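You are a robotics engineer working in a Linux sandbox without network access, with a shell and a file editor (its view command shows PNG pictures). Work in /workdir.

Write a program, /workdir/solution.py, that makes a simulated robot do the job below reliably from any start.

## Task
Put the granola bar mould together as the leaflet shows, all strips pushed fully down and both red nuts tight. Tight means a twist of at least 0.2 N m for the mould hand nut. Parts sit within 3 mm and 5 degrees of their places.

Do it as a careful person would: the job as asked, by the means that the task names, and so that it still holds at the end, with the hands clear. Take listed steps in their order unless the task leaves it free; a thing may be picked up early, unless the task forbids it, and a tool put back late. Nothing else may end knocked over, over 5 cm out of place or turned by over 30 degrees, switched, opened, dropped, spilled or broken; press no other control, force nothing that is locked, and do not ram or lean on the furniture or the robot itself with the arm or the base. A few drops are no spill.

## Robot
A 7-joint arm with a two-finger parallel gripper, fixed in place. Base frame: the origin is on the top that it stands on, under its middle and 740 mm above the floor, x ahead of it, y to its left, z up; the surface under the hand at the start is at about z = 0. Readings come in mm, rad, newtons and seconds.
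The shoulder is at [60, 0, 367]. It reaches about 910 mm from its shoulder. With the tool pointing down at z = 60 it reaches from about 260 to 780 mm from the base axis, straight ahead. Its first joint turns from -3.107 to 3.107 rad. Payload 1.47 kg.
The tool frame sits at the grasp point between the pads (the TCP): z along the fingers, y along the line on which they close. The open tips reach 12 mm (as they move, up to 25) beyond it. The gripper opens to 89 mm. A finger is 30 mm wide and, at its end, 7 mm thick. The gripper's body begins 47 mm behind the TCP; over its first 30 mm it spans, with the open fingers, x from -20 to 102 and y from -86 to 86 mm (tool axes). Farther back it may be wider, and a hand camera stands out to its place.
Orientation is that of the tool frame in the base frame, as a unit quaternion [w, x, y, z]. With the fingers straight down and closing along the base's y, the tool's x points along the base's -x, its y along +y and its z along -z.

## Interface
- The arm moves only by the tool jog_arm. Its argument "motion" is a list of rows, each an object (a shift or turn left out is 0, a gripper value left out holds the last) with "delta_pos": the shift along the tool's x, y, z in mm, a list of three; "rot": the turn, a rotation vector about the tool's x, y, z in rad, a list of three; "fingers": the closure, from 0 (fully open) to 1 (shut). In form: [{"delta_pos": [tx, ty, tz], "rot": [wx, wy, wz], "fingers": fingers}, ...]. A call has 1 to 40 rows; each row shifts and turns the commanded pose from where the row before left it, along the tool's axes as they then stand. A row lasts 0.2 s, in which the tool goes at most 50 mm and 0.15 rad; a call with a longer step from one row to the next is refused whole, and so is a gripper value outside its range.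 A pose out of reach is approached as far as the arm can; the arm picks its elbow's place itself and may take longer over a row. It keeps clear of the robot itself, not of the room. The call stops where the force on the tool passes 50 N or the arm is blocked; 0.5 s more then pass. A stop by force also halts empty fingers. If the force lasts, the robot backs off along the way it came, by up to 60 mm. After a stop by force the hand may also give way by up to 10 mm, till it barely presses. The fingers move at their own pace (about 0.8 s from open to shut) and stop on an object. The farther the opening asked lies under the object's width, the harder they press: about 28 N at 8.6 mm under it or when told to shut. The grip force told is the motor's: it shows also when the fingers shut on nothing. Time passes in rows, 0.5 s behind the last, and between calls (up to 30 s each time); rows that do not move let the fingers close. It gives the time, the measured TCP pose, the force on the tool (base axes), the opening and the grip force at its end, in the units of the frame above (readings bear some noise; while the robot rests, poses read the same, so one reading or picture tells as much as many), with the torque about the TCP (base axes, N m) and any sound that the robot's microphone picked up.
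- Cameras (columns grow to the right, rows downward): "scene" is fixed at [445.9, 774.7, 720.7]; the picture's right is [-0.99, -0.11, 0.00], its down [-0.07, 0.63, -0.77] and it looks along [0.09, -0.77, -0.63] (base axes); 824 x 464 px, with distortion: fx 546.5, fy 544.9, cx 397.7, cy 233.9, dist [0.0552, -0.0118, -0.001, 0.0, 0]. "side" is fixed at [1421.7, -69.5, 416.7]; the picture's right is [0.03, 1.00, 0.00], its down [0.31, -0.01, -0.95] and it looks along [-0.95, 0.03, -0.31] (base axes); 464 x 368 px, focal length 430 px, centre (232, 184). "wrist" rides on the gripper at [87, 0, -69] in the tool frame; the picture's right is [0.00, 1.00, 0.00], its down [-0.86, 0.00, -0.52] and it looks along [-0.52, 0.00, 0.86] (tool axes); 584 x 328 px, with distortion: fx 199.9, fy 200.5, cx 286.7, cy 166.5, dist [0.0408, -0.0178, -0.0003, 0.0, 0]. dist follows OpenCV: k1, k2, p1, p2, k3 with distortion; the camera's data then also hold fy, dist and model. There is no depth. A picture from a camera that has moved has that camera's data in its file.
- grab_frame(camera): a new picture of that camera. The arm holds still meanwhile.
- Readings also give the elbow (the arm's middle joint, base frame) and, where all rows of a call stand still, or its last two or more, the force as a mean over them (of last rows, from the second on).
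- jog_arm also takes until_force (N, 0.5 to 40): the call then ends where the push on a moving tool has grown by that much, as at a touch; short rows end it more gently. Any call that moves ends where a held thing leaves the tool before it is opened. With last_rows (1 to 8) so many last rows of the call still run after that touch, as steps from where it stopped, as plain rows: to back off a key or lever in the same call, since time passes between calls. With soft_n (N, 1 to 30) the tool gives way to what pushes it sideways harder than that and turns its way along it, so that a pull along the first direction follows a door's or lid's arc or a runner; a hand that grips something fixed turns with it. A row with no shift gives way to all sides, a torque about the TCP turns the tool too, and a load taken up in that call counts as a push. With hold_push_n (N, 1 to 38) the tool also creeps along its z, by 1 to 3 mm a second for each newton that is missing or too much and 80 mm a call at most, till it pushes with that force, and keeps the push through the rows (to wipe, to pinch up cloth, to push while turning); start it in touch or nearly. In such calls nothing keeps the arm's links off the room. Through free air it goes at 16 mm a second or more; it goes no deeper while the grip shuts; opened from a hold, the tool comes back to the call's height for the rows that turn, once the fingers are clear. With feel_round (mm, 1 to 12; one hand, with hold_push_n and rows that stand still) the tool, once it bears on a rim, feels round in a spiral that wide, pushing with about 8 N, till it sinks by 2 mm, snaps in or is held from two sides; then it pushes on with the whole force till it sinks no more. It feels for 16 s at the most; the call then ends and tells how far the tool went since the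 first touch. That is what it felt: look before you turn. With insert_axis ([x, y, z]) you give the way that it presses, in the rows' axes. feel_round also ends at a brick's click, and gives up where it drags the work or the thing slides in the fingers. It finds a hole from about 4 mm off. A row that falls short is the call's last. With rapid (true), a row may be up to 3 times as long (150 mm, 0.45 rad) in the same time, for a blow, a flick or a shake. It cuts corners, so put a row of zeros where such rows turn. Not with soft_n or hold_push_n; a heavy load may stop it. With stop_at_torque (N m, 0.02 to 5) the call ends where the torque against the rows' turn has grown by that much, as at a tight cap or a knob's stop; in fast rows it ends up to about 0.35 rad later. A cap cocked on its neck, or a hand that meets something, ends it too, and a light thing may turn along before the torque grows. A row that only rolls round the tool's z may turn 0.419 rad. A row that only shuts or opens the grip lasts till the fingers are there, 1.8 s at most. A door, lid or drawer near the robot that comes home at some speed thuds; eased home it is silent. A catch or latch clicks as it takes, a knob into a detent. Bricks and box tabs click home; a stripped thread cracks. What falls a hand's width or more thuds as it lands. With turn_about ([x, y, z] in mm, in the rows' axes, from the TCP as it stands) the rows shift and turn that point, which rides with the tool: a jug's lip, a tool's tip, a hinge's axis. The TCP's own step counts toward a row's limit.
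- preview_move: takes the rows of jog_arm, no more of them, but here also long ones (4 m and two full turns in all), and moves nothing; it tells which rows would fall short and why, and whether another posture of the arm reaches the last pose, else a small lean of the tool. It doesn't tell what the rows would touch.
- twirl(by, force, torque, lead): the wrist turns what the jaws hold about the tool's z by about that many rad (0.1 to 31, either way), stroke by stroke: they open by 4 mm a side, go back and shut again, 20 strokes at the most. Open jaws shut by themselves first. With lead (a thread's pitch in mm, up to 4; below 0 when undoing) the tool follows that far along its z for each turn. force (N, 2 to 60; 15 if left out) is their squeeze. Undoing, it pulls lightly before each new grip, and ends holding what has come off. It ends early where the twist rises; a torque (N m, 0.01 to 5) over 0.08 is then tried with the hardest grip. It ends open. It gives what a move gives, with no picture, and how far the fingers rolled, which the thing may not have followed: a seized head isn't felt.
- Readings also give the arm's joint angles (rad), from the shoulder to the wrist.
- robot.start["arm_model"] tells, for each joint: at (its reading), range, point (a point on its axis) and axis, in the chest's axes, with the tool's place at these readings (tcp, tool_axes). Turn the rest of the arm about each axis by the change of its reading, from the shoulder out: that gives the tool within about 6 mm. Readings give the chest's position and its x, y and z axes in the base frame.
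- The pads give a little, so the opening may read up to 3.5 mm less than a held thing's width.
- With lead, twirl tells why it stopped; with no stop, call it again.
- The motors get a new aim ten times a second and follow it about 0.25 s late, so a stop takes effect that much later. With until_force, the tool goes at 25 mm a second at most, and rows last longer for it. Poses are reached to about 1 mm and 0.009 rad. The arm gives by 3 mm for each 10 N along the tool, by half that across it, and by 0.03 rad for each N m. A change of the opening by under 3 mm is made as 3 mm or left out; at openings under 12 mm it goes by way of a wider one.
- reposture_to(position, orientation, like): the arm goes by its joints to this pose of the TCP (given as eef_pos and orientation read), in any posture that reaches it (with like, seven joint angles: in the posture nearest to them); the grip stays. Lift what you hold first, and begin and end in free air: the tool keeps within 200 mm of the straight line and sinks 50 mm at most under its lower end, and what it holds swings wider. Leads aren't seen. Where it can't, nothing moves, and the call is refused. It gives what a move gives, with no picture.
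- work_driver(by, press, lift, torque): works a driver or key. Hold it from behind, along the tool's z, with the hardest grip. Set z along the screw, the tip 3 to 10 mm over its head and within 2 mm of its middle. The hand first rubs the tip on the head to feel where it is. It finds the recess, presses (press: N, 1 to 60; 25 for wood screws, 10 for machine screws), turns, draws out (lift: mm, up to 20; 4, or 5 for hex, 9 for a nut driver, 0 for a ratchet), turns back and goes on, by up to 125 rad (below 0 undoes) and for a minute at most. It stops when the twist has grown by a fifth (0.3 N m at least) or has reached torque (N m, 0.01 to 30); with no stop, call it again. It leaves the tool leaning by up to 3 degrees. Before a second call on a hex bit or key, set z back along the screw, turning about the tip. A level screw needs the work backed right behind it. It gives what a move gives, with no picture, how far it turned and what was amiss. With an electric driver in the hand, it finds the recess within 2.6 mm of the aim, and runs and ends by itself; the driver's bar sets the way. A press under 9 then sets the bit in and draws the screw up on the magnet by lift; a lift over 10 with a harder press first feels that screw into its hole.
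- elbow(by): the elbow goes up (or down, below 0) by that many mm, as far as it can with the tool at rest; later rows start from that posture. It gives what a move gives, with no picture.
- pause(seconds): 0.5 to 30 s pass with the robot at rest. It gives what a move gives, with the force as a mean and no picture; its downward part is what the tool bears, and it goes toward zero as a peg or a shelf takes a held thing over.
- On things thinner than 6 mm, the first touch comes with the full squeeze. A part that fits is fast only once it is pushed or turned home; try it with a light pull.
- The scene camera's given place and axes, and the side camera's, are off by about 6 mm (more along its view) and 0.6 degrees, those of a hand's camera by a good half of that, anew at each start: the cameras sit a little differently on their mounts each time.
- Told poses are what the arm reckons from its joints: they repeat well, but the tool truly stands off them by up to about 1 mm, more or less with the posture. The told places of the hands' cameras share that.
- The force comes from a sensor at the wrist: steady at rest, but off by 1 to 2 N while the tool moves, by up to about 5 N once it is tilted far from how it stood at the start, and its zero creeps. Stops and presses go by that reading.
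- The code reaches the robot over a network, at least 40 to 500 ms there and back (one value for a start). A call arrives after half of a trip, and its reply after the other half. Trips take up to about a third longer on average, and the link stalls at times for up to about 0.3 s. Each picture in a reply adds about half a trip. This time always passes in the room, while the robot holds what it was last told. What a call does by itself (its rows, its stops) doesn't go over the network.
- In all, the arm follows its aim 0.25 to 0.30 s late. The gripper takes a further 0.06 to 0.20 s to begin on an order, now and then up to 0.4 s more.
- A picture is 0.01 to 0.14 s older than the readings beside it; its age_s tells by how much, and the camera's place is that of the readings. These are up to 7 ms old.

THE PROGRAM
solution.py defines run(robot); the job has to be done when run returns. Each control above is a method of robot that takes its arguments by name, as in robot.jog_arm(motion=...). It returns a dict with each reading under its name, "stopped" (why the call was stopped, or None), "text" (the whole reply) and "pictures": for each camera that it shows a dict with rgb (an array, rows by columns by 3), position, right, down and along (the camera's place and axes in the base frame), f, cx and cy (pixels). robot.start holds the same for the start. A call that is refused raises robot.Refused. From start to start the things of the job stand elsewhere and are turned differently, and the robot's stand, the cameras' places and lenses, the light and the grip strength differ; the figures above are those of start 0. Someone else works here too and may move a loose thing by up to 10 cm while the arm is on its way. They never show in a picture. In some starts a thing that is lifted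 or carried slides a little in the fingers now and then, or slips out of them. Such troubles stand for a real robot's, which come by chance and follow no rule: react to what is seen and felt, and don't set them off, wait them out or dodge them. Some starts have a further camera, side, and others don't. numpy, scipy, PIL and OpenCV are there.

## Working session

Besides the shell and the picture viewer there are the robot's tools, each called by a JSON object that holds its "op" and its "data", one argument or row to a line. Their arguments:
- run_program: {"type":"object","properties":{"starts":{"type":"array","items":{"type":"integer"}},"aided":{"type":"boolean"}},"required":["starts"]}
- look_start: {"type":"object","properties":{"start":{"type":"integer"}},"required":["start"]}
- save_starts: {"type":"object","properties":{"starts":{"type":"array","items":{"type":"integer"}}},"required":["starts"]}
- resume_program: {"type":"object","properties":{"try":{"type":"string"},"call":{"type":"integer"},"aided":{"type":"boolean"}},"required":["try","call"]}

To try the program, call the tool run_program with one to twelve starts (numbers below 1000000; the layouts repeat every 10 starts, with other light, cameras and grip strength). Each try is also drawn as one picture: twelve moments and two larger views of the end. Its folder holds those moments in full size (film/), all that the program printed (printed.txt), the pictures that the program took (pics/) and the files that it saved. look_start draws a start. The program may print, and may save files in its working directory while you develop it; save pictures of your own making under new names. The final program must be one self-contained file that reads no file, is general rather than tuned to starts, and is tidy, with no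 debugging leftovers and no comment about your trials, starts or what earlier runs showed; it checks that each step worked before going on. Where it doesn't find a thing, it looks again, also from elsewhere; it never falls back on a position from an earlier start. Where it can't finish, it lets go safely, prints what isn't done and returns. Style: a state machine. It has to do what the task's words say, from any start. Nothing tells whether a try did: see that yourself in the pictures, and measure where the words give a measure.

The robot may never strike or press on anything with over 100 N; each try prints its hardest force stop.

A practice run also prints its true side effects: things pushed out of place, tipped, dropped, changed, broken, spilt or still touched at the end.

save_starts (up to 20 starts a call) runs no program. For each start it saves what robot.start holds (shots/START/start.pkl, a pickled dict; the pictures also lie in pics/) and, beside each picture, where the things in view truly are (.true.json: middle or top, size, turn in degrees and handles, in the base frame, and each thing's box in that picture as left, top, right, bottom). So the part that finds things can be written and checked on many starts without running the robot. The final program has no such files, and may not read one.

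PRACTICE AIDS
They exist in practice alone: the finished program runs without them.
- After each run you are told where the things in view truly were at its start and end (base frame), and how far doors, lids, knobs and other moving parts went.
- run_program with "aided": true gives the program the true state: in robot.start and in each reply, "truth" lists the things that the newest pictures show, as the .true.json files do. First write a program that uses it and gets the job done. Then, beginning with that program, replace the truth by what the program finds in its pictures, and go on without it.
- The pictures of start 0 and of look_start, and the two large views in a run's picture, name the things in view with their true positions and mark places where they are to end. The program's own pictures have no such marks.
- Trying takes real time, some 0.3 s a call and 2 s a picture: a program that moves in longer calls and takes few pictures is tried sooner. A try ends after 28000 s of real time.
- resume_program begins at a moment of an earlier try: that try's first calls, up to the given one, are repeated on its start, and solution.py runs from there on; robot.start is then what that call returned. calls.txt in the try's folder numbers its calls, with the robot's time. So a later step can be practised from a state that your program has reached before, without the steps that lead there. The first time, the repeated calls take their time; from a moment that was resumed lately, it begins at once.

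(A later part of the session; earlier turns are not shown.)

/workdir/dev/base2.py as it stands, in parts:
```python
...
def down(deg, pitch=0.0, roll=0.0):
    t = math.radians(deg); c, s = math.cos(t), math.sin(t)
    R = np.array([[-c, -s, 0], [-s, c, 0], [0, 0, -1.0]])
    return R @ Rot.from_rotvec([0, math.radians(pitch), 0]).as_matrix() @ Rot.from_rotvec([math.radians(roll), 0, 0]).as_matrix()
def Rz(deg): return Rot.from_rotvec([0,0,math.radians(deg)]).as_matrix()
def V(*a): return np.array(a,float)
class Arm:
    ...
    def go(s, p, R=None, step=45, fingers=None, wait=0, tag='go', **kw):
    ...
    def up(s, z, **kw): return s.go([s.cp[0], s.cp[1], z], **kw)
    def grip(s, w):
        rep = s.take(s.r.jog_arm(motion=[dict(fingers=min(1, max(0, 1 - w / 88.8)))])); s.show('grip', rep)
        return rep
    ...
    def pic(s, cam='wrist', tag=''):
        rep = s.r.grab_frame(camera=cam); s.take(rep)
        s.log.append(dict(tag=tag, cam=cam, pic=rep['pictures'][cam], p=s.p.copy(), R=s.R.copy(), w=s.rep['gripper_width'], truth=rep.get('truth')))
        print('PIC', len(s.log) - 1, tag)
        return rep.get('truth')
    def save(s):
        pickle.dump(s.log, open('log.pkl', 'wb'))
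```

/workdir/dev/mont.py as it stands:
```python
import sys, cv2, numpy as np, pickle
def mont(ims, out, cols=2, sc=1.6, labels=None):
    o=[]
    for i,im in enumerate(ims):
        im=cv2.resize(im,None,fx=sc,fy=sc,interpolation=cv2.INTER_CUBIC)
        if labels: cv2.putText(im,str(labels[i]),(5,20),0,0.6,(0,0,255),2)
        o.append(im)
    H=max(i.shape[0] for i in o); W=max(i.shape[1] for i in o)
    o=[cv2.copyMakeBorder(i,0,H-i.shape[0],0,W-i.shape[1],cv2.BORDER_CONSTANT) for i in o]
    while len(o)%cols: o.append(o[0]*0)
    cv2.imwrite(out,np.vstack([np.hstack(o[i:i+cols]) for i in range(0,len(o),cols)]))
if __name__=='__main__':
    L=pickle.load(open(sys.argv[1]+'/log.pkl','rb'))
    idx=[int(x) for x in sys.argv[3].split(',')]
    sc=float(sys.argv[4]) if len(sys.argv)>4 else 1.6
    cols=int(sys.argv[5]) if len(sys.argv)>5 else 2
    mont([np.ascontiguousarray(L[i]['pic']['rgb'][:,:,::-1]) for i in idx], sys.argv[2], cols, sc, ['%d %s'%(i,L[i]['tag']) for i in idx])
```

{"op": "run_program", "data": {
  "starts": [0],
  "aided": true
}}

```text
start 0: the program ran to its end; ended at 79 s after 62 calls; force stops 0; side effects: none; picture: runs/007_start0/film.png
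truly, at the start (base frame, mm): end wall middle [779.0, -174.0, 19.0], turned 132.0 degrees; bar divider middle [756.0, -195.0, 19.0], turned 132.0 degrees; end wall middle [733.0, -216.0, 19.0], turned 132.0 degrees; bar divider middle [710.0, -236.0, 19.0], turned 132.0 degrees; bar divider middle [687.0, -257.0, 19.0], turned 132.0 degrees; bar divider middle [664.0, -278.0, 19.0], turned 132.0 degrees; long rail middle [641.0, -299.0, 22.0], turned 132.0 degrees; long rail middle [618.0, -319.0, 22.0], turned 132.0 degrees; long rail middle [595.0, -340.0, 22.0], turned 132.0 degrees; pressing plate middle [307.0, 192.0, 21.0], turned 140.0 degrees; clamp bar middle [225.0, 117.0, 20.0], turned 140.0 degrees; mould hand nut middle [404.0, 239.0, 14.0], turned 140.0 degrees; mould hand nut middle [335.0, 296.0, 14.0], turned 140.0 degrees; bar mould slab middle [463.0, -74.0, 53.0], turned 135.0 degrees; bar mould leaflet middle [283.0, -246.0, 133.0], turned 137.0 degrees; bar mould fittings tray middle [283.0, 186.0, 8.0], turned 140.0 degrees
truly, at the end (base frame, mm): end wall middle [779.0, -174.0, 19.0], turned 132.0 degrees; bar divider middle [756.0, -195.0, 19.0], turned 132.0 degrees; end wall middle [733.0, -216.0, 19.0], turned 132.0 degrees; bar divider middle [710.0, -236.0, 19.0], turned 132.0 degrees; bar divider middle [687.0, -257.0, 19.0], turned 132.0 degrees; bar divider middle [664.0, -278.0, 19.0], turned 132.0 degrees; long rail middle [500.0, -37.0, 34.0], turned 135.0 degrees; long rail middle [463.0, -74.0, 34.0], turned 135.0 degrees; long rail middle [427.0, -111.0, 34.0], turned 135.0 degrees; pressing plate middle [307.0, 192.0, 21.0], turned 140.0 degrees; clamp bar middle [225.0, 117.0, 20.0], turned 140.0 degrees; mould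 hand nut middle [404.0, 239.0, 14.0], turned 140.0 degrees; mould hand nut middle [335.0, 296.0, 14.0], turned 140.0 degrees; bar mould slab middle [463.0, -74.0, 53.0], turned 135.0 degrees; bar mould leaflet middle [283.0, -246.0, 133.0], turned 137.0 degrees; bar mould parts tray middle [687.0, -257.0, 7.0], turned 132.0 degrees
2  [('mean force', [0.4, -0.56, 0.1])]
PIC 18 over
go [ 641.1 -299.1   89.5] err [ 0.26 -0.02 -0.5 ] [ 1.83 -0.81 -2.15] F [-0.1, 0.0, 0.3] T [0.01, -0.01, -0.01] w 20.0 0.0 t 58.2  [('mean force', [0.02, -0.25, -0.2])]
PIC 19 near
go [ 641.2 -299.2   47.1] err [ 0.2 -0.2  0.1] [ 1.83 -0.81 -2.75] F [0.0, 0.0, -0.1] T [0.0, 0.01, -0.01] w 20.0 0.1 t 60.5  
PIC 20 around
grip [ 641.1 -299.2   47.1]  F [-0.2, 0.0, 0.0] T [0.03, -0.01, -0.01] w 4.8 26.7 t 62.4  [('mean force', [-0.19, -0.05, 0.16])]
PIC 21 held
go [ 640.9 -298.8   89.7] err [-0.16  0.26 -0.3 ] [-1.18 -1.66 -2.2 ] F [-0.1, -0.1, -0.3] T [0.01, -0.02, -0.01] w 4.8 26.4 t 64.6  
go [ 641.1 -299.4  170.5] err [ 0.04 -0.34  0.5 ] [-1.18 -1.66 -2.2 ] F [0.0, -0.1, 0.2] T [0.01, 0.0, -0.01] w 4.8 26.4 t 66.2  [('mean force', [-0.1, -0.15, 0.23])]
PIC 22 lifted
go [499.4 -37.2 170.6] err [-0.87 -0.57  0.6 ] [7.07 1.4  5.82] F [0.0, -0.1, -0.3] T [0.02, 0.0, -0.01] w 4.8 27.0 t 69.2  [('mean force', [-0.36, 0.27, 0.06])]
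PIC 23 above
go [500.4 -37.   70.8] err [ 0.13 -0.37 -0.3 ] [7.07 1.4  5.82] F [-0.3, 0.0, -0.2] T [0.0, -0.04, 0.0] w 4.8 26.0 t 71.6  [('mean force', [0.11, 0.03, -0.36])]
PIC 24 hover
insert [501.1 -37.   58.9] err [ 0.83 -0.37  3.8 ] [-1.85  0.77  5.82] F [-0.9, -0.4, 1.7] T [0.14, 0.13, 0.0] w 4.8 26.3 t 74.7 stopped in row 8: the force on the tool changed by as much as was asked; the commanded pose now lies on the row's line, as far along as the tool got [('stopped in row 8', "the force on the tool changed by as much as was asked; the commanded pose now lies on the row's line, as far along as the tool got")]
depth left -0.20000000000000284
PIC 25 in
grip [501.1 -36.9  58.9]  F [-0.4, -0.3, 0.5] T [0.05, -0.06, 0.0] w 20.0 0.0 t 76.2  [('mean force', [-0.26, -0.12, 0.39])]
go [499.7 -36.8 170. ] err [-1.4  0.2  0. ] [0. 0. 0.] F [-0.1, -0.1, 0.2] T [0.02, -0.02, 0.0] w 20.0 0.1 t 78.0  [('mean force', [-0.44, -0.04, 0.4])]
PIC 26 after
[{'name': 'long rail', 'centre': [500.0, -37.0, 34.0], 'size': [194.0, 5.0, 36.0], 'yaw': 135.0, 'tilt': 0, 'foot_top_z': [16.0, 52.0]}, {'name': 'long rail', 'centre': [463.0, -74.0, 34.0], 'size': [194.0, 5.0, 36.0], 'yaw': 135.0, 'tilt': 0, 'foot_top_z': [16.0, 52.0]}, {'name': 'long rail', 'centre': [427.0, -111.0, 34.0], 'size': [194.0, 5.0, 36.0], 'yaw': 135.0, 'tilt': 0, 'foot_top_z': [16.0, 52.0]}, {'name': 'bar mould slab', 'centre': [463.0, -74.0, 53.0], 'size': [250.0, 150.0, 106.0], 'yaw': 135.0, 'tilt': 0, 'foot_top_z': [0.0, 106.0]}]
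```

```bash
cd /workdir; cut -c1-230 runs/007_start0/printed.txt | sed -n 2,52p; python3 dev/mont.py runs/007_start0 v/a.png 9,10,11,12,13,14,15,16,17 0.9 3
```

```text
go [460.7 -45.2 380.4] err [-0.1 -0.3  0.4] [-2. -2. -2.] F [-0.2, 0.0, 0.0] T [-0.01, -0.02, 0.0] w 88.8 0.1 t 1.1  
reposture_to [519.6 -59.6 330. ]  F [-0.2, -0.2, -0.2] T [0.04, -0.03, -0.01] w 88.8 0.0 t 4.0  
go [ 595.4 -340.8  170. ] err [ 0.4 -0.8  0. ] [-1.83  0.81  3.54] F [0.0, -0.2, 0.3] T [0.03, -0.02, 0.0] w 44.5 0.2 t 6.8  [('mean force', [-0.05, -0.65, -0.24])]
PIC 0 over
go [ 596.  -340.5   90. ] err [0.68 0.14 0.  ] [-1.43  0.64  2.77] F [0.1, -0.3, 0.1] T [0.05, 0.01, 0.0] w 20.5 0.1 t 8.7  [('mean force', [0.0, -0.42, -0.32])]
PIC 1 near
go [ 595.1 -340.    47.2] err [0.1 0.  0.2] [-1.83  0.81  3.54] F [0.1, 0.0, 0.0] T [0.01, 0.01, 0.0] w 20.5 0.0 t 11.1  
PIC 2 around
grip [ 595.1 -339.9   47.3]  F [-0.4, 0.4, 1.2] T [0.13, 0.09, 0.0] w 4.8 26.7 t 12.8  [('mean force', [0.0, 0.13, 0.21])]
PIC 3 held
go [ 594.9 -339.5   90.1] err [-0.13  0.5   0.1 ] [-1.46  0.65 -6.11] F [0.0, -0.3, -0.3] T [0.05, 0.0, 0.0] w 4.8 26.9 t 15.2  
go [ 594.8 -340.   170.2] err [-0.23  0.    0.2 ] [-1.46  0.65 -6.11] F [0.2, 0.0, 0.0] T [0.01, 0.02, 0.0] w 4.8 26.4 t 16.8  [('mean force', [-0.14, 0.03, 0.16])]
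PIC 4 lifted
go [ 426.8 -109.9  170. ] err [0.07 0.27 0.  ] [ 0.32 -4.46 -0.49] F [0.0, -0.1, -0.5] T [0.02, 0.0, -0.01] w 4.8 26.5 t 19.9  [('mean force', [-0.37, 0.43, -0.6])]
PIC 5 above
go [ 427.  -110.1   71. ] err [ 0.27  0.07 -0.3 ] [ 1.85 -0.76 -2.34] F [0.0, -0.1, -0.3] T [0.03, 0.0, -0.01] w 4.8 26.7 t 22.3  [('mean force', [0.27, -0.16, -0.73])]
PIC 6 hover
insert [ 427.1 -110.4   59.4] err [ 0.37 -0.23  4.1 ] [ 1.85 -0.76 -2.34] F [-0.5, -0.7, 0.5] T [-0.05, -0.04, 0.02] w 4.8 26.9 t 25.2 stopped in row 8: the force on the tool changed by as much as was asked; the commanded pose now
depth left 0.10000000000000142
PIC 7 in
grip [ 427.1 -110.3   59.3]  F [-0.1, -0.2, 0.1] T [0.04, -0.01, 0.0] w 20.0 0.0 t 26.8  [('mean force', [-0.21, -0.19, 0.24])]
go [ 426.2 -110.1  170.2] err [-0.9  0.3  0.2] [-0.   -0.    1.85] F [-0.4, -0.1, -0.2] T [0.02, -0.06, 0.0] w 20.0 0.0 t 28.6  [('mean force', [-0.47, 0.06, 0.25])]
PIC 8 after
[{'name': 'long rail', 'centre': [641.0, -299.0, 22.0], 'size': [194.0, 5.0, 36.0], 'yaw': 132.0, 'tilt': 0, 'foot_top_z': [4.0, 40.0]}, {'name': 'long rail', 'centre': [618.0, -319.0, 22.0], 'size': [194.0, 5.0, 36.0], 'yaw': 132
go [ 618.3 -318.4  170.3] err [0.3 0.6 0.3] [ 0.2  -4.47  1.72] F [-0.4, -0.2, -0.2] T [0.03, -0.06, -0.01] w 44.0 0.1 t 31.6  [('mean force', [0.32, -0.39, -0.03])]
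PIC 9 over
go [ 618.1 -318.6   90.1] err [-0.14 -0.08  0.1 ] [ 0.16 -3.5   1.34] F [0.1, -0.3, 0.1] T [0.05, 0.02, -0.01] w 20.0 0.1 t 33.5  [('mean force', [0.27, -0.44, -0.29])]
PIC 10 near
go [ 618.4 -318.7   47.4] err [0.4 0.3 0.4] [ 0.2  -4.47  1.72] F [0.0, -0.3, 0.1] T [0.05, 0.0, 0.0] w 20.0 0.1 t 36.0  
PIC 11 around
grip [ 618.4 -318.7   47.5]  F [0.0, -0.4, 0.0] T [0.06, -0.01, 0.0] w 4.8 26.1 t 37.7  [('mean force', [-0.01, -0.32, 0.07])]
PIC 12 held
go [ 617.9 -318.5   90.2] err [-0.22  0.41  0.2 ] [-1.67 -2.76  1.37] F [-0.2, -0.2, -0.4] T [0.03, -0.03, 0.0] w 4.8 26.7 t 39.9  
go [ 618.4 -318.3  170.4] err [0.28 0.61 0.4 ] [ 0.16 -3.57  1.37] F [-0.2, -0.1, -0.4] T [0.03, -0.03, -0.01] w 4.8 25.7 t 41.4  [('mean force', [-0.37, -0.09, 0.18])]
PIC 13 lifted
go [462.8 -73.9 169.9] err [-0.7 -0.5 -0.1] [-1.85  0.77 -0.49] F [0.0, -0.1, 0.2] T [0.02, 0.0, -0.01] w 4.8 26.6 t 44.4  [('mean force', [-0.52, 0.22, -0.03])]
PIC 14 above
go [463.3 -72.9  71.4] err [-0.2  0.5 -0.1] [ 0.    0.   -0.49] F [-0.3, 0.1, 0.0] T [-0.01, -0.04, 0.0] w 4.8 26.5 t 46.7  [('mean force', [0.04, 0.05, -0.41])]
PIC 15 hover
insert [463.7 -73.1  59.4] err [0.2 0.3 3.9] [-1.85  0.77 -0.49] F [-0.2, -0.5, 0.0] T [0.04, -0.01, 0.02] w 5.2 26.5 t 49.8 stopped in row 8: the force on the tool changed by as much as was asked; the commanded pose now lies on t
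depth left -0.10000000000000142
PIC 16 in
grip [463.7 -73.1  59.3]  F [-0.3, 0.0, 0.3] T [0.0, -0.05, -0.01] w 20.0 0.1 t 51.4  [('mean force', [-0.32, -0.19, 0.31])]
go [463.1 -73.1 170. ] err [-0.6  0.   0. ] [0. 0. 0.] F [-0.1, -0.2, -0.1] T [0.04, -0.01, -0.01] w 20.0 0.0 t 53.2  [('mean force', [-0.37, -0.07, 0.33])]
PIC 17 after
[{'name': 'long rail', 'centre': [641.0, -299.0, 22.0], 'size': [194.0, 5.0, 36.0], 'yaw': 132.0, 'tilt': 0, 'foot_top_z': [4.0, 40.0]}, {'name': 'long rail', 'centre': [463.0, -74.0, 34.0], 'size': [194.0, 5.0, 36.0], 'yaw': 135.
go [ 640.8 -299.1  169.9] err [-0.2 -0.1 -0.1] [ 0.    0.   -2.75] F [0.0, -0.1, 0.0] T [0.03, -0.01, -0.01] w 44.8 0.1 t 56.2  [('mean force', [0.4, -0.56, 0.1])]
PIC 18 over
go [ 641.1 -299.1   89.5] err [ 0.26 -0.02 -0.5 ] [ 1.83 -0.81 -2.15] F [-0.1, 0.0, 0.3] T [0.01, -0.01, -0.01] w 20.0 0.0 t 58.2  [('mean force', [0.02, -0.25, -0.2])]
PIC 19 near
go [ 641.2 -299.2   47.1] err [ 0.2 -0.2  0.1] [ 1.83 -0.81 -2.75] F [0.0, 0.0, -0.1] T [0.0, 0.01, -0.01] w 20.0 0.1 t 60.5  
```

View /workdir/v/a.png

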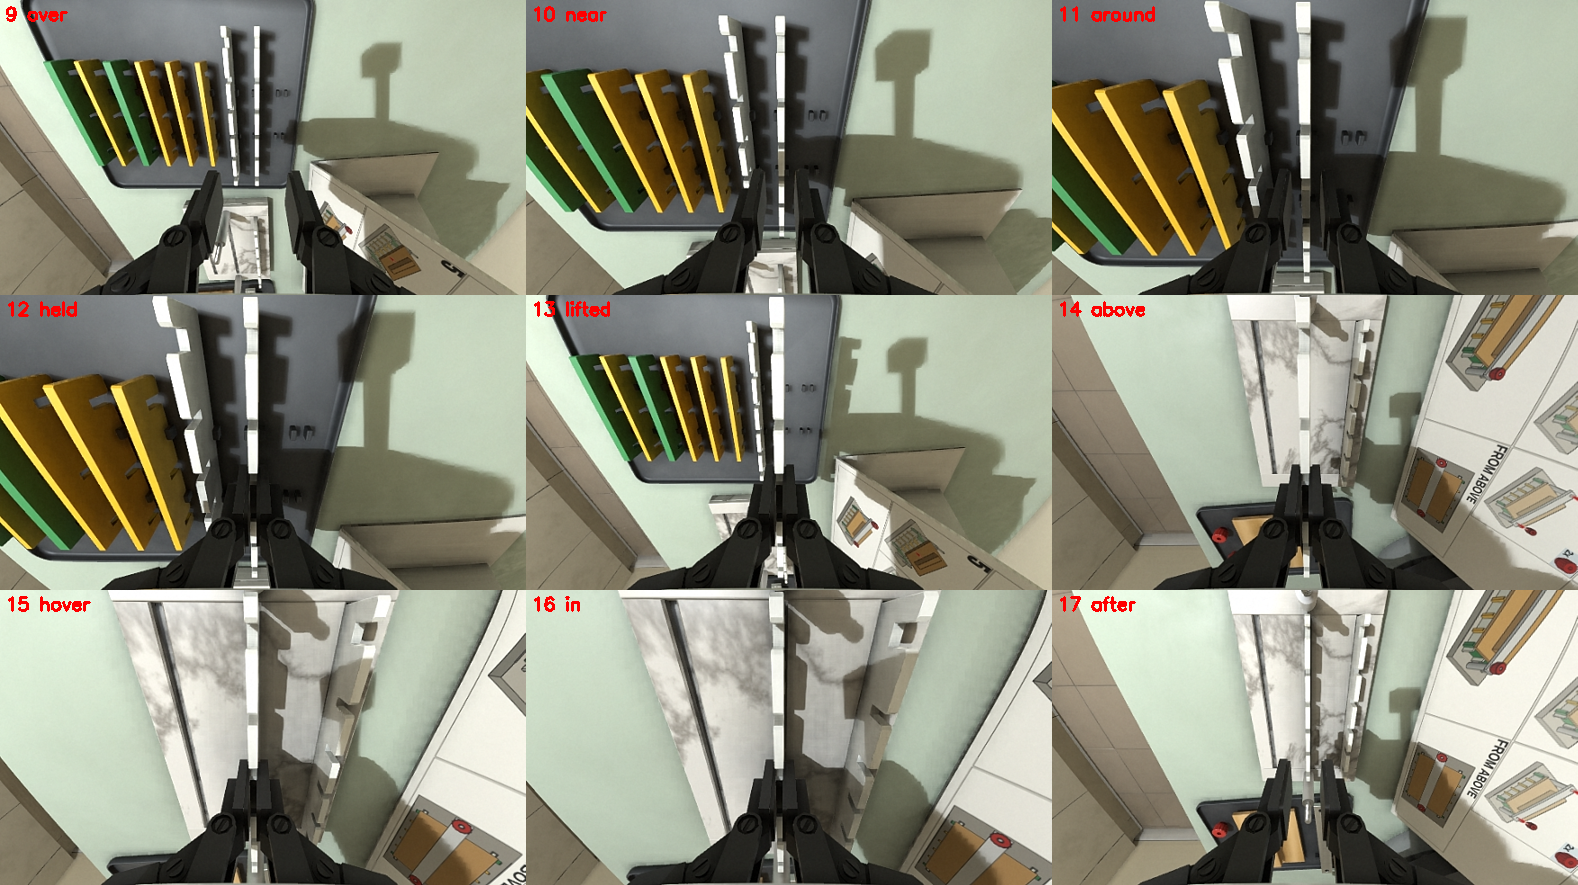

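```bash
cd /workdir; tail -4 runs/007_start0/calls.txt | cut -c1-200; cat > dev/e7.py <<'EOF'
def run(robot):
    a = Arm(robot)
    try: work(a, robot)
    finally: a.save()
def work(a, robot):
    a.go([600, -160, 220], down(135, 10), wait=2)
    T = a.pic(tag='survey')
    S = V(463.5, -73.4, 0); F = Rz(135)
    walls = sorted([t for t in T if t['name'] == 'end wall'], key=lambda t: t['centre'][0])
    divs = sorted([t for t in T if t['name'] == 'bar divider'], key=lambda t: t['centre'][0])
    for t, u in zip(walls + divs, (83.5, -83.5, 49.2, 16.4, -16.4, -49.2)):
        c = V(*t['centre']); R = down(t['yaw']); off = 29
        c = c - R[:, 0] * off
        far = math.hypot(c[0] - 60, c[1]) > 690
        pitch = 8 if far else 0
        R = down(t['yaw'], pitch)
        tip = V(c[0], c[1], 34 - 17)
        g = tip - R[:, 2] * 25
        a.go(g + V(0, 0, 100) - R[:,0]*20, R, wait=2, fingers=0.5); a.pic(tag='over')
        a.go(g + V(0, 0, 40), R, wait=2, fingers=0.775); a.pic(tag='near')
        a.go(g, R, step=10, wait=1)
        a.grip(0); a.pic(tag='held')
        zg = a.p[2]
        a.up(80, step=10); a.go(a.cp + V(-50, 0, 90), wait=2); a.pic(tag='lifted')
        R = down(225, pitch)
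        P = S + F @ V(u, off, 0) - R[:, 2] * 25 * V(1, 1, 0)
        a.go(P + V(0, 0, 170), R, wait=2); a.pic(tag='above')
        zs = zg + 18
        a.go(P + V(0, 0, zs + 36), R, step=25, wait=2); a.pic(tag='hover')
        a.go(P + V(0, 0, zs - 4), R, step=2, until_force=8, tag='insert'); print('depth left', a.p[2] - zs); a.pic(tag='in')
        a.grip(16); a.up(170, wait=2); print([x for x in a.pic(tag='after') if x['name']==t['name'] and x['centre'][0]<600 or 'slab' in x['name']])
EOF
cat dev/base2.py dev/e7.py > solution.py
```

```text
59 74.9 s grab_frame
60 76.2 s jog_arm
61 78.0 s jog_arm
62 78.3 s grab_frame
```

{"op": "resume_program", "data": {
  "try": "007_start0",
  "call": 61,
  "aided": true
}}

```text
start 0: the program ran to its end; ended at 247 s after 116 calls; force stops 0; side effects: none; picture: runs/008_start0/film.png
truly, at the start (base frame, mm): end wall middle [779.0, -174.0, 19.0], turned 132.0 degrees; bar divider middle [756.0, -195.0, 19.0], turned 132.0 degrees; end wall middle [733.0, -216.0, 19.0], turned 132.0 degrees; bar divider middle [710.0, -236.0, 19.0], turned 132.0 degrees; bar divider middle [687.0, -257.0, 19.0], turned 132.0 degrees; bar divider middle [664.0, -278.0, 19.0], turned 132.0 degrees; long rail middle [641.0, -299.0, 22.0], turned 132.0 degrees; long rail middle [618.0, -319.0, 22.0], turned 132.0 degrees; long rail middle [595.0, -340.0, 22.0], turned 132.0 degrees; pressing plate middle [307.0, 192.0, 21.0], turned 140.0 degrees; clamp bar middle [225.0, 117.0, 20.0], turned 140.0 degrees; mould hand nut middle [404.0, 239.0, 14.0], turned 140.0 degrees; mould hand nut middle [335.0, 296.0, 14.0], turned 140.0 degrees; bar mould slab middle [463.0, -74.0, 53.0], turned 135.0 degrees; bar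 mould leaflet middle [283.0, -246.0, 133.0], turned 137.0 degrees; bar mould fittings tray middle [283.0, 186.0, 8.0], turned 140.0 degrees
truly, at the end (base frame, mm): end wall middle [523.0, -134.0, 37.0], turned -135.0 degrees; bar divider middle [498.0, -110.0, 37.0], turned -135.0 degrees; end wall middle [404.0, -15.0, 37.0], turned -135.0 degrees; bar divider middle [475.0, -86.0, 37.0], turned -135.0 degrees; bar divider middle [452.0, -63.0, 37.0], turned -135.0 degrees; bar divider middle [429.0, -39.0, 37.0], turned -135.0 degrees; long rail middle [501.0, -38.0, 34.0], turned 135.0 degrees; long rail middle [464.0, -74.0, 34.0], turned 135.0 degrees; long rail middle [427.0, -111.0, 34.0], turned 135.0 degrees; pressing plate middle [307.0, 192.0, 21.0], turned 140.0 degrees; clamp bar middle [225.0, 117.0, 20.0], turned 140.0 degrees; mould hand nut middle [404.0, 239.0, 14.0], turned 140.0 degrees; mould hand nut middle [335.0, 296.0, 14.0], turned 140.0 degrees; bar mould slab middle [463.0, -74.0, 53.0], turned 135.0 degrees; bar mould leaflet middle [283.0, -246.0, 133.0], turned 137.0 degrees; bar mould parts tray middle [686.0, -258.0, 7.0], turned 132.0 degrees
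 t 224.1  [('mean force', [0.21, -0.51, 0.02])]
PIC 42 near
go [ 734.  -171.1   42.1] err [-0.27 -0.24  0.34] [2.02 2.97 1.86] F [-0.1, -0.2, 0.2] T [0.06, 0.0, 0.0] w 20.0 0.1 t 226.2  
grip [ 733.9 -171.2   41.8]  F [-0.1, -0.5, 0.3] T [0.09, 0.01, 0.01] w 4.8 27.1 t 227.7  [('mean force', [-0.23, -0.3, 0.35])]
PIC 43 held
go [ 733.5 -171.3   79.3] err [-0.69 -0.37 -0.7 ] [0.61 5.01 1.3 ] F [-0.4, -0.3, -0.5] T [0.06, -0.03, 0.01] w 5.2 27.0 t 229.7  
go [ 684.4 -171.1  169.9] err [ 0.21 -0.17 -0.1 ] [1.62 2.38 1.49] F [-0.3, -0.5, -0.2] T [0.09, -0.02, 0.0] w 5.2 27.2 t 231.5  [('mean force', [-0.37, -0.44, 0.23])]
PIC 44 lifted
go [ 475.3 -130.4  170. ] err [-0.02  0.76  0.  ] [-0.78 -1.46 -1.79] F [-0.1, -0.5, -0.1] T [0.1, 0.02, 0.01] w 5.2 26.6 t 235.6  [('mean force', [-0.06, -0.21, -0.14])]
PIC 45 above
go [ 475.2 -131.4   95.6] err [-0.12 -0.24 -0.2 ] [-0.78 -1.46 -1.79] F [-0.1, -0.5, 0.0] T [0.08, 0.01, 0.0] w 5.2 26.1 t 237.8  [('mean force', [0.05, -0.4, -0.13])]
PIC 46 hover
insert [ 476.  -131.7   59.6] err [ 0.68 -0.54  3.8 ] [-0.65 -1.41 -3.63] F [-0.1, -0.4, 0.5] T [0.05, 0.06, 0.0] w 5.2 26.8 t 243.3 stopped in row 20: the force on the tool changed by as much as was asked; the commanded pose now lies on the row's line, as far along as the tool got [('stopped in row 20', "the force on the tool changed by as much as was asked; the commanded pose now lies on the row's line, as far along as the tool got")]
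depth left -0.19999999999999574
PIC 47 in
grip [ 474.8 -131.9   59.6]  F [0.2, -0.4, 0.3] T [0.07, 0.05, 0.01] w 16.0 0.1 t 244.8  [('mean force', [0.13, -0.36, 0.13])]
go [ 475.  -131.2  170.3] err [-1.   0.5  0.3] [-0.13 -0.05  1.84] F [-0.2, -0.3, -0.1] T [0.06, -0.01, -0.01] w 16.0 0.0 t 246.6  [('mean force', [-0.35, -0.19, 0.44])]
PIC 48 after
[{'name': 'bar divider', 'centre': [498.0, -110.0, 37.0], 'size': [132.0, 5.0, 30.0], 'yaw': -135.0, 'tilt': 0, 'foot_top_z': [22.0, 52.0]}, {'name': 'bar divider', 'centre': [475.0, -86.0, 37.0], 'size': [132.0, 5.0, 30.0], 'yaw': -135.0, 'tilt': 0, 'foot_top_z': [22.0, 52.0]}, {'name': 'bar divider', 'centre': [452.0, -63.0, 37.0], 'size': [132.0, 5.0, 30.0], 'yaw': -135.0, 'tilt': 0, 'foot_top_z': [22.0, 52.0]}, {'name': 'bar divider', 'centre': [429.0, -39.0, 37.0], 'size': [132.0, 5.0, 30.0], 'yaw': -135.0, 'tilt': 0, 'foot_top_z': [22.0, 52.0]}, {'name': 'bar mould slab', 'centre': [463.0, -74.0, 53.0], 'size': [250.0, 150.0, 106.0], 'yaw': 135.0, 'tilt': 0, 'foot_top_z': [0.0, 106.0]}]
```

```bash
cd /workdir; grep -E "^insert|depth|^grip" runs/008_start0/printed.txt | cut -c1-170; python3 dev/mont.py runs/008_start0 v/a.png 9,10,11,12,13,14,15,16,48 0.9 3; tail -3 runs/008_start0/calls.txt
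```

```text
grip [ 713.5 -194.7   42. ]  F [0.1, 0.4, 0.1] T [0.01, -0.03, 0.03] w 8.0 28.2 t 88.1  [('mean force', [0.05, 0.01, 0.27])]
insert [385.  -34.7  60.3] err [1.05 0.16 4.3 ] [ 0.76 -1.85  2.34] F [0.0, -0.2, -0.1] T [0.03, 0.02, 0.0] w 8.0 27.9 t 103.2 stopped in row 20: the force on the tool ch
depth left 0.29999999999999716
grip [384.3 -34.6  60.2]  F [-0.1, 0.0, 0.4] T [0.0, 0.0, 0.0] w 16.0 0.1 t 104.8  [('mean force', [0.0, -0.04, 0.44])]
grip [ 757.1 -150.5   41.7]  F [0.0, -0.5, 0.0] T [0.07, 0.01, 0.01] w 8.0 27.4 t 116.1  [('mean force', [-0.08, -0.35, 0.21])]
insert [ 499.7 -155.6   59.7] err [ 0.12 -0.19  4.  ] [ 0.93 -0.75  0.19] F [0.2, -0.3, 1.0] T [0.02, 0.03, 0.01] w 8.0 28.2 t 131.4 stopped in row 20: the force on the t
depth left 0.0
grip [ 499.5 -155.6   59.7]  F [0.0, -0.3, 0.5] T [0.04, 0.02, 0.0] w 16.5 0.0 t 132.9  [('mean force', [0.0, -0.3, 0.45])]
grip [ 644.7 -257.    41.6]  F [-0.2, -0.1, 0.3] T [0.0, -0.04, 0.0] w 4.8 26.5 t 144.6  [('mean force', [-0.38, -0.07, 0.18])]
insert [408.7 -58.5  72.7] err [ 0.5   0.62 17.1 ] [ 1.53 -3.7  -1.36] F [-0.5, 0.0, 0.4] T [0.06, -0.02, 0.02] w 4.8 26.3 t 158.7 stopped in row 15: the force on the too
depth left 13.100000000000001
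grip [408.6 -58.6  72.7]  F [-0.3, 0.0, 0.0] T [0.02, -0.03, -0.01] w 16.0 0.0 t 160.2  [('mean force', [-0.22, -0.11, 0.03])]
grip [ 668.2 -236.4   42. ]  F [-0.4, -0.1, 0.0] T [0.04, -0.02, 0.0] w 4.8 26.4 t 171.8  [('mean force', [-0.37, -0.16, -0.03])]
insert [432.8 -82.   60.2] err [1.4  0.31 4.2 ] [-3.7  -1.53 -1.36] F [-0.1, -0.5, 0.7] T [0.06, -0.02, 0.02] w 4.8 26.4 t 187.7 stopped in row 21: the force on the tool 
depth left 0.20000000000000284
grip [431.4 -82.   60.2]  F [0.1, -0.1, 0.0] T [0.03, 0.03, 0.0] w 16.0 0.2 t 189.3  [('mean force', [-0.02, -0.3, 0.08])]
grip [ 690.1 -214.2   42. ]  F [0.2, -0.5, 0.3] T [0.08, 0.05, 0.0] w 4.8 26.5 t 200.7  [('mean force', [0.21, -0.44, 0.29])]
insert [ 455.8 -106.2   73.4] err [ 1.21 -0.7  17.4 ] [ 3.38 -2.93  3.11] F [-0.4, -0.2, 1.1] T [0.02, 0.01, 0.0] w 4.8 26.1 t 214.8 stopped in row 15: the force on the t
depth left 13.400000000000006
grip [ 455.7 -106.1   73.3]  F [-0.2, -0.2, 0.6] T [0.05, -0.02, 0.0] w 16.0 0.0 t 216.3  [('mean force', [-0.16, -0.21, 0.76])]
grip [ 733.9 -171.2   41.8]  F [-0.1, -0.5, 0.3] T [0.09, 0.01, 0.01] w 4.8 27.1 t 227.7  [('mean force', [-0.23, -0.3, 0.35])]
insert [ 476.  -131.7   59.6] err [ 0.68 -0.54  3.8 ] [-0.65 -1.41 -3.63] F [-0.1, -0.4, 0.5] T [0.05, 0.06, 0.0] w 5.2 26.8 t 243.3 stopped in row 20: the force on the t
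depth left -0.19999999999999574
grip [ 474.8 -131.9   59.6]  F [0.2, -0.4, 0.3] T [0.07, 0.05, 0.01] w 16.0 0.1 t 244.8  [('mean force', [0.13, -0.36, 0.13])]
175 244.8 s jog_arm
176 246.6 s jog_arm
177 247.0 s grab_frame
```

View /workdir/v/a.png

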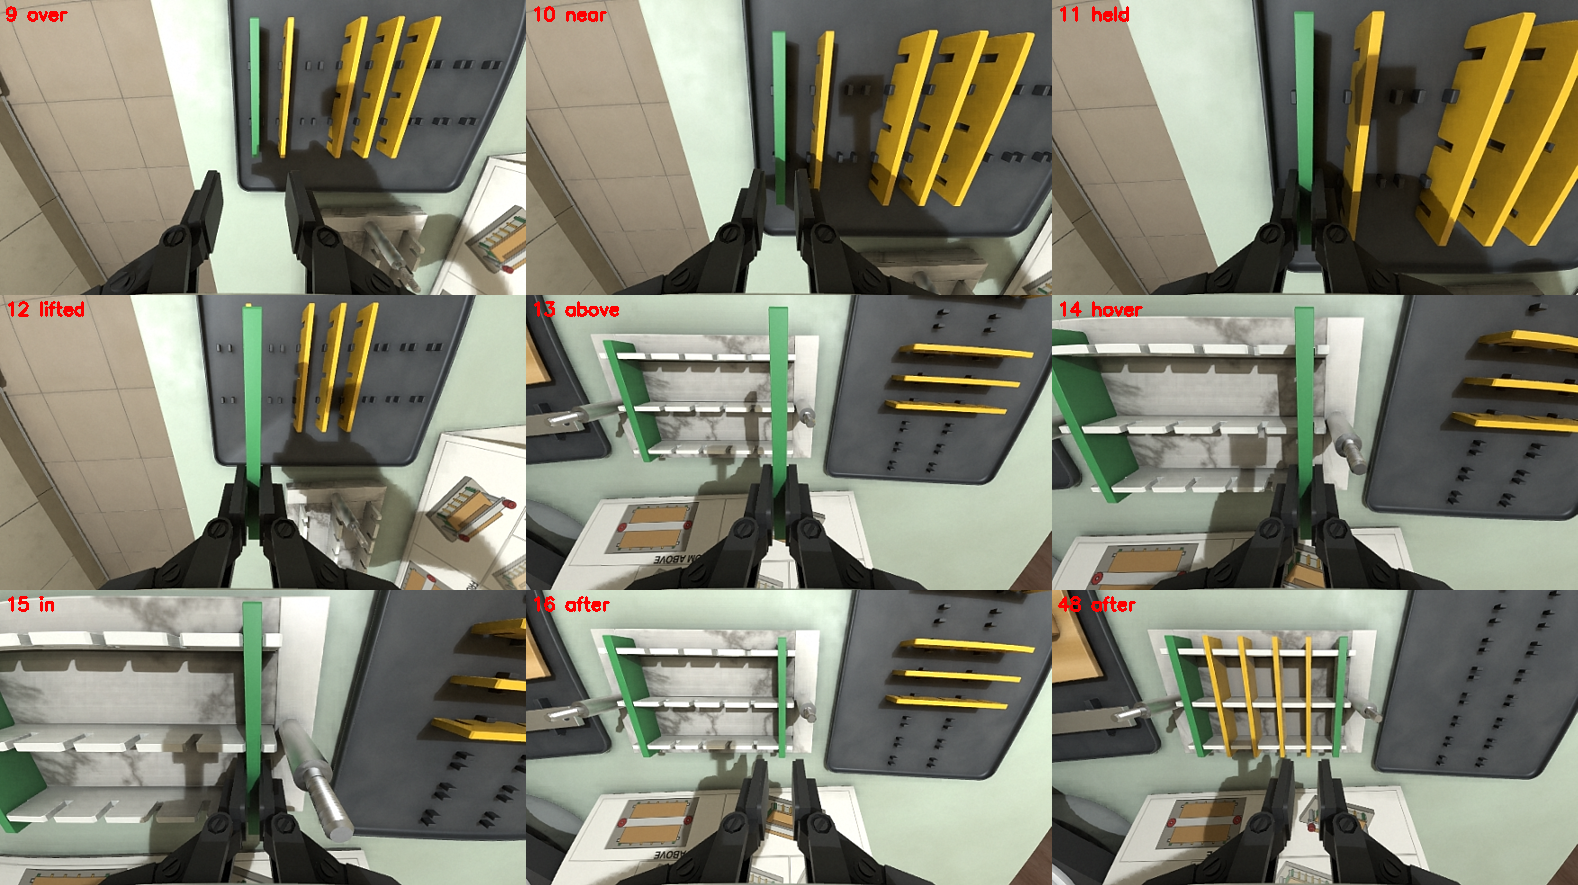

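```bash
cd /workdir; cat > dev/e8.py <<'EOF'
def run(robot):
    a = Arm(robot)
    try: work(a, robot)
    finally: a.save()
def tr(T,*names): print([(x['name'],x['centre'],x['yaw'],x['tilt'],x['foot_top_z']) for x in T if any(n in x['name'] for n in names)])
def work(a, robot):
    a.go([463, -74, 220], down(135), wait=2, fingers=0.4); a.pic(tag='slab')
    a.go([300, 160, 230], down(135, 10), wait=2)
    T = a.pic(tag='survey')
    S = V(463.5, -73.4, 0); F = Rz(135)
    t = [t for t in T if t['name'] == 'pressing plate'][0]
    c = V(*t['centre']); R = down(t['yaw'])
    a.go([c[0], c[1], 150], R, wait=2, fingers=0.5); a.pic(tag='over')
    a.up(22 + 25, step=20, wait=1); a.pic(tag='around'); a.grip(0); a.pic(tag='held'); zg = a.p[2]
    a.up(190, step=25, wait=2); tr(a.pic(tag='lifted'), 'plate')
    a.go(S + V(0, 0, 190), down(135), wait=2); a.pic(tag='above')
    zs = zg + 41
    a.go(S + V(0, 0, zs + 14), down(135), step=25, wait=2); tr(a.pic(tag='hover'), 'plate')
    a.go(S + V(0, 0, zs - 4), down(135), step=2, until_force=10, tag='insert'); print('depth left', a.p[2] - zs); a.pic(tag='in')
    a.grip(44); a.up(200, wait=2); tr(a.pic(tag='after'), 'plate', 'slab')
    t = [t for t in T if t['name'] == 'clamp bar'][0]
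    c = V(*t['centre']); R = down(t['yaw'])
    a.go([c[0]+15, c[1]+15, 190], R, wait=2, fingers=0.5); a.pic(tag='over')
    a.go([c[0], c[1], 100], R, wait=2, fingers=0.5); a.pic(tag='near')
    a.up(9 + 25, step=20, wait=1); a.pic(tag='around'); a.grip(0); a.pic(tag='held'); zg = a.p[2]
    a.up(52, step=10); a.go(a.cp + V(30, 0, 10), step=20)
    a.up(170, step=25, wait=2); tr(a.pic(tag='lifted'), 'bar')
    a.go(S + V(0, 0, 170), down(135), wait=2); a.pic(tag='above')
    zs = zg + 62
    a.go(S + V(0, 0, zs + 34), down(135), step=25, wait=2); tr(a.pic(tag='hover'), 'clamp')
    a.go(S + V(0, 0, zs - 4), down(135), step=2, until_force=10, tag='insert'); print('depth left', a.p[2] - zs); tr(a.pic(tag='in'), 'clamp')
EOF
cat dev/base2.py dev/e8.py > solution.py
```

```text
(no output)
```

{"op": "resume_program", "data": {
  "try": "008_start0",
  "call": 176,
  "aided": true
}}

```text
start 0: the program ran to its end; ended at 302 s after 39 calls; force stops 0; side effects: mould bridge is still touched; picture: runs/009_start0/film.png
truly, at the start (base frame, mm): end wall middle [779.0, -174.0, 19.0], turned 132.0 degrees; bar divider middle [756.0, -195.0, 19.0], turned 132.0 degrees; end wall middle [733.0, -216.0, 19.0], turned 132.0 degrees; bar divider middle [710.0, -236.0, 19.0], turned 132.0 degrees; bar divider middle [687.0, -257.0, 19.0], turned 132.0 degrees; bar divider middle [664.0, -278.0, 19.0], turned 132.0 degrees; long rail middle [641.0, -299.0, 22.0], turned 132.0 degrees; long rail middle [618.0, -319.0, 22.0], turned 132.0 degrees; long rail middle [595.0, -340.0, 22.0], turned 132.0 degrees; pressing plate middle [307.0, 192.0, 21.0], turned 140.0 degrees; clamp bar middle [225.0, 117.0, 20.0], turned 140.0 degrees; mould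 hand nut middle [404.0, 239.0, 14.0], turned 140.0 degrees; mould hand nut middle [335.0, 296.0, 14.0], turned 140.0 degrees; bar mould slab middle [463.0, -74.0, 53.0], turned 135.0 degrees; bar mould leaflet middle [283.0, -246.0, 133.0], turned 137.0 degrees; bar mould fittings tray middle [283.0, 186.0, 8.0], turned 140.0 degrees
truly, at the end (base frame, mm): end wall middle [523.0, -134.0, 37.0], turned -135.0 degrees; bar divider middle [498.0, -110.0, 37.0], turned -135.0 degrees; end wall middle [404.0, -15.0, 37.0], turned -135.0 degrees; bar divider middle [475.0, -86.0, 37.0], turned -135.0 degrees; bar divider middle [452.0, -63.0, 37.0], turned -135.0 degrees; bar divider middle [429.0, -39.0, 37.0], turned -135.0 degrees; long rail middle [501.0, -38.0, 34.0], turned 135.0 degrees; long rail middle [464.0, -75.0, 34.0], turned 135.0 degrees; long rail middle [427.0, -111.0, 34.0], turned 135.0 degrees; pressing plate middle [464.0, -73.0, 62.0], turned 135.0 degrees; clamp bar middle [464.0, -74.0, 83.0], turned 135.0 degrees; mould hand nut middle [404.0, 239.0, 14.0], turned 140.0 degrees; mould hand nut middle [335.0, 296.0, 14.0], turned 140.0 degrees; bar mould slab middle [463.0, -74.0, 53.0], turned 135.0 degrees; bar mould leaflet middle [283.0, -246.0, 133.0], turned 137.0 degrees; bar mould parts tray middle [686.0, -258.0, 7.0], turned 132.0 degrees
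.2 -0.1  1.2] [5.13 2.39 2.13] F [0.3, 0.2, 0.4] T [0.0, 0.05, 0.0] w 43.5 0.0 t 278.0  [('mean force', [-0.49, 0.54, 0.23])]
PIC 10 over
go [225.3 116.8 100.5] err [ 0.3 -0.2  0.5] [5.13 2.39 2.13] F [0.2, 0.1, 0.7] T [0.01, 0.05, 0.0] w 43.5 0.1 t 281.7  [('mean force', [0.16, 0.18, 0.05])]
PIC 11 near
go [225.2 117.5  33.4] err [ 0.07  0.59 -0.6 ] [4.1  1.91 1.7 ] F [0.1, -0.1, 0.4] T [0.04, 0.03, 0.0] w 43.5 0.1 t 284.0  
PIC 12 around
grip [225.  117.4  33.6]  F [-0.1, -0.4, 0.4] T [0.07, 0.01, 0.02] w 26.0 27.6 t 286.2  [('mean force', [0.05, -0.29, 0.54])]
PIC 13 held
go [225.2 117.1  52.3] err [ 0.04 -0.03  0.3 ] [3.28 1.53 1.36] F [0.1, -0.1, -1.3] T [0.04, 0.03, 0.0] w 26.0 27.9 t 287.7  
go [255.2 116.7  62. ] err [ 0.04 -0.43  0.  ] [3.28 1.53 1.36] F [0.1, -0.2, -0.9] T [0.05, 0.02, 0.0] w 26.0 27.9 t 288.9  
go [255.1 116.9 170.8] err [-0.06 -0.23  0.8 ] [3.28 1.53 1.36] F [0.2, -0.2, -1.1] T [0.05, 0.05, -0.01] w 26.0 27.9 t 291.1  [('mean force', [-0.15, -0.34, -0.5])]
PIC 14 lifted
[('bar divider', [498.0, -110.0, 37.0], -135.0, 0, [22.0, 52.0]), ('bar divider', [475.0, -86.0, 37.0], -135.0, 0, [22.0, 52.0]), ('bar divider', [452.0, -63.0, 37.0], -135.0, 0, [22.0, 52.0]), ('bar divider', [429.0, -39.0, 37.0], -135.0, 0, [22.0, 52.0]), ('clamp bar', [256.0, 116.0, 157.0], 140.0, 0, [153.0, 161.0]), ('bar mould fittings tray', [283.0, 186.0, 8.0], 140.0, 0, [0.0, 16.0]), ('bar mould slab', [463.0, -74.0, 53.0], 135.0, 0, [0.0, 106.0]), ('bar mould leaflet', [283.0, -246.0, 133.0], 137.0, 0, [0.0, 265.0])]
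go [463.2 -73.9 169.9] err [-0.3 -0.5 -0.1] [ 1.85 -0.77 -0.49] F [-0.1, 0.0, -1.1] T [0.02, 0.01, 0.0] w 26.0 28.2 t 294.0  [('mean force', [0.41, -0.42, -1.0])]
PIC 15 above
go [463.4 -72.6 129. ] err [-0.1  0.8 -0.6] [ 1.85 -0.77 -0.49] F [-0.3, -0.2, -0.9] T [0.06, -0.02, 0.0] w 26.0 27.9 t 295.9  [('mean force', [0.12, -0.23, -1.24])]
PIC 16 hover
[('clamp bar', [464.0, -73.0, 115.0], 135.0, 0, [111.0, 120.0])]
insert [463.6 -73.3  96.3] err [0.1 0.1 4.7] [ 0.77  1.85 -0.49] F [0.2, -0.6, 0.4] T [0.05, 0.07, 0.0] w 26.0 27.9 t 301.1 stopped in row 19: the force on the tool changed by as much as was asked; the commanded pose now lies on the row's line, as far along as the tool got [('stopped in row 19', "the force on the tool changed by as much as was asked; the commanded pose now lies on the row's line, as far along as the tool got")]
depth left 0.7000000000000028
PIC 17 in
[('clamp bar', [464.0, -74.0, 83.0], 135.0, 0, [79.0, 87.0])]
```

```bash
cd /workdir; cut -c1-190 runs/009_start0/printed.txt | head -30; python3 dev/mont.py runs/009_start0 v/a.png 0,2,5,7,9,11,14,16,17 0.9 3; tail -3 runs/009_start0/calls.txt
```

```text
go [463.6 -74.3 220.2] err [ 0.6 -0.3  0.2] [ 0.77  1.85 -3.11] F [0.1, -0.3, 0.0] T [0.06, 0.04, -0.01] w 52.8 0.1 t 250.3  [('mean force', [0.17, -0.31, 0.2])]
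PIC 0 slab
go [298.7 159.  229.7] err [-1.3 -1.  -0.3] [-0.35  3.55  4.38] F [0.0, -0.3, 0.0] T [0.06, 0.01, 0.0] w 52.8 0.1 t 253.3  [('mean force', [-0.52, -0.05, 0.34])]
PIC 1 survey
go [307.6 191.9 150. ] err [ 0.6 -0.1  0. ] [ 3.76 -1.37  4.01] F [-0.4, -0.5, 0.4] T [0.08, -0.03, -0.01] w 44.0 0.0 t 255.3  [('mean force', [0.33, 0.08, -0.04])]
PIC 2 over
go [308.  192.2  46.9] err [ 0.75  0.24 -0.1 ] [1.57 1.56 1.07] F [0.3, -0.4, 0.0] T [0.08, 0.06, 0.0] w 44.0 0.0 t 258.0  
PIC 3 around
grip [308.  192.4  47.1]  F [0.0, 0.1, 0.1] T [-0.11, -0.08, 0.04] w 22.0 27.9 t 260.0  [('mean force', [0.17, -0.3, 0.31])]
PIC 4 held
go [308.2 192.2 190. ] err [0.61 0.13 0.  ] [ 0.57 -0.63  0.85] F [0.0, -0.3, -2.2] T [0.06, 0.02, 0.0] w 22.0 27.9 t 262.8  [('mean force', [-0.19, -0.47, -1.63])]
PIC 5 lifted
[('pressing plate', [308.0, 193.0, 163.0], 140.0, 0, [147.0, 180.0])]
go [462.6 -74.4 189.9] err [-0.9 -1.  -0.1] [-3.38 -2.93 -2.34] F [0.3, -0.2, -1.9] T [0.04, 0.06, -0.01] w 22.0 28.1 t 265.8  [('mean force', [0.33, -0.81, -1.86])]
PIC 6 above
go [463.5 -72.6 101.8] err [ 0.   0.8 -0.3] [-3.38 -2.93 -2.34] F [0.1, -0.4, -1.9] T [0.07, 0.03, 0.0] w 22.0 28.1 t 268.2  [('mean force', [0.14, -0.26, -2.09])]
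PIC 7 hover
[('pressing plate', [463.0, -73.0, 75.0], 135.0, 0, [58.0, 92.0])]
insert [463.8 -73.6  88.6] err [ 0.3 -0.2  4.5] [-3.38 -2.93 -2.34] F [-0.1, -0.2, -1.8] T [0.04, 0.0, -0.01] w 22.0 27.8 t 271.4 stopped in row 9: the force on the tool changed by as much a
depth left 0.5
PIC 8 in
grip [463.9 -72.7  88.7]  F [0.0, -0.3, 0.5] T [0.06, 0.02, -0.01] w 43.5 0.0 t 273.2  [('mean force', [-0.03, -0.16, -0.15])]
go [463.5 -73.6 198.9] err [-0.3  0.  -1.1] [5.99 4.   0.  ] F [0.1, 0.1, 0.5] T [0.01, 0.03, 0.0] w 43.5 0.0 t 275.0  [('mean force', [-0.3, 0.2, 0.72])]
PIC 9 after
[('pressing plate', [464.0, -73.0, 62.0], 135.0, 0, [45.0, 78.0]), ('bar mould slab', [463.0, -74.0, 53.0], 135.0, 0, [0.0, 106.0])]
go [240.2 131.9 191.2] err [ 0.2 -0.1  1.2] [5.13 2.39 2.13] F [0.3, 0.2, 0.4] T [0.0, 0.05, 0.0] w 43.5 0.0 t 278.0  [('mean force', [-0.49, 0.54, 0.23])]
PIC 10 over
go [225.3 116.8 100.5] err [ 0.3 -0.2  0.5] [5.13 2.39 2.13] F [0.2, 0.1, 0.7] T [0.01, 0.05, 0.0] w 43.5 0.1 t 281.7  [('mean force', [0.16, 0.18, 0.05])]
PIC 11 near
go [225.2 117.5  33.4] err [ 0.07  0.59 -0.6 ] [4.1  1.91 1.7 ] F [0.1, -0.1, 0.4] T [0.04, 0.03, 0.0] w 43.5 0.1 t 284.0  
213 296.2 s grab_frame
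214 301.1 s jog_arm
215 301.3 s grab_frame
```

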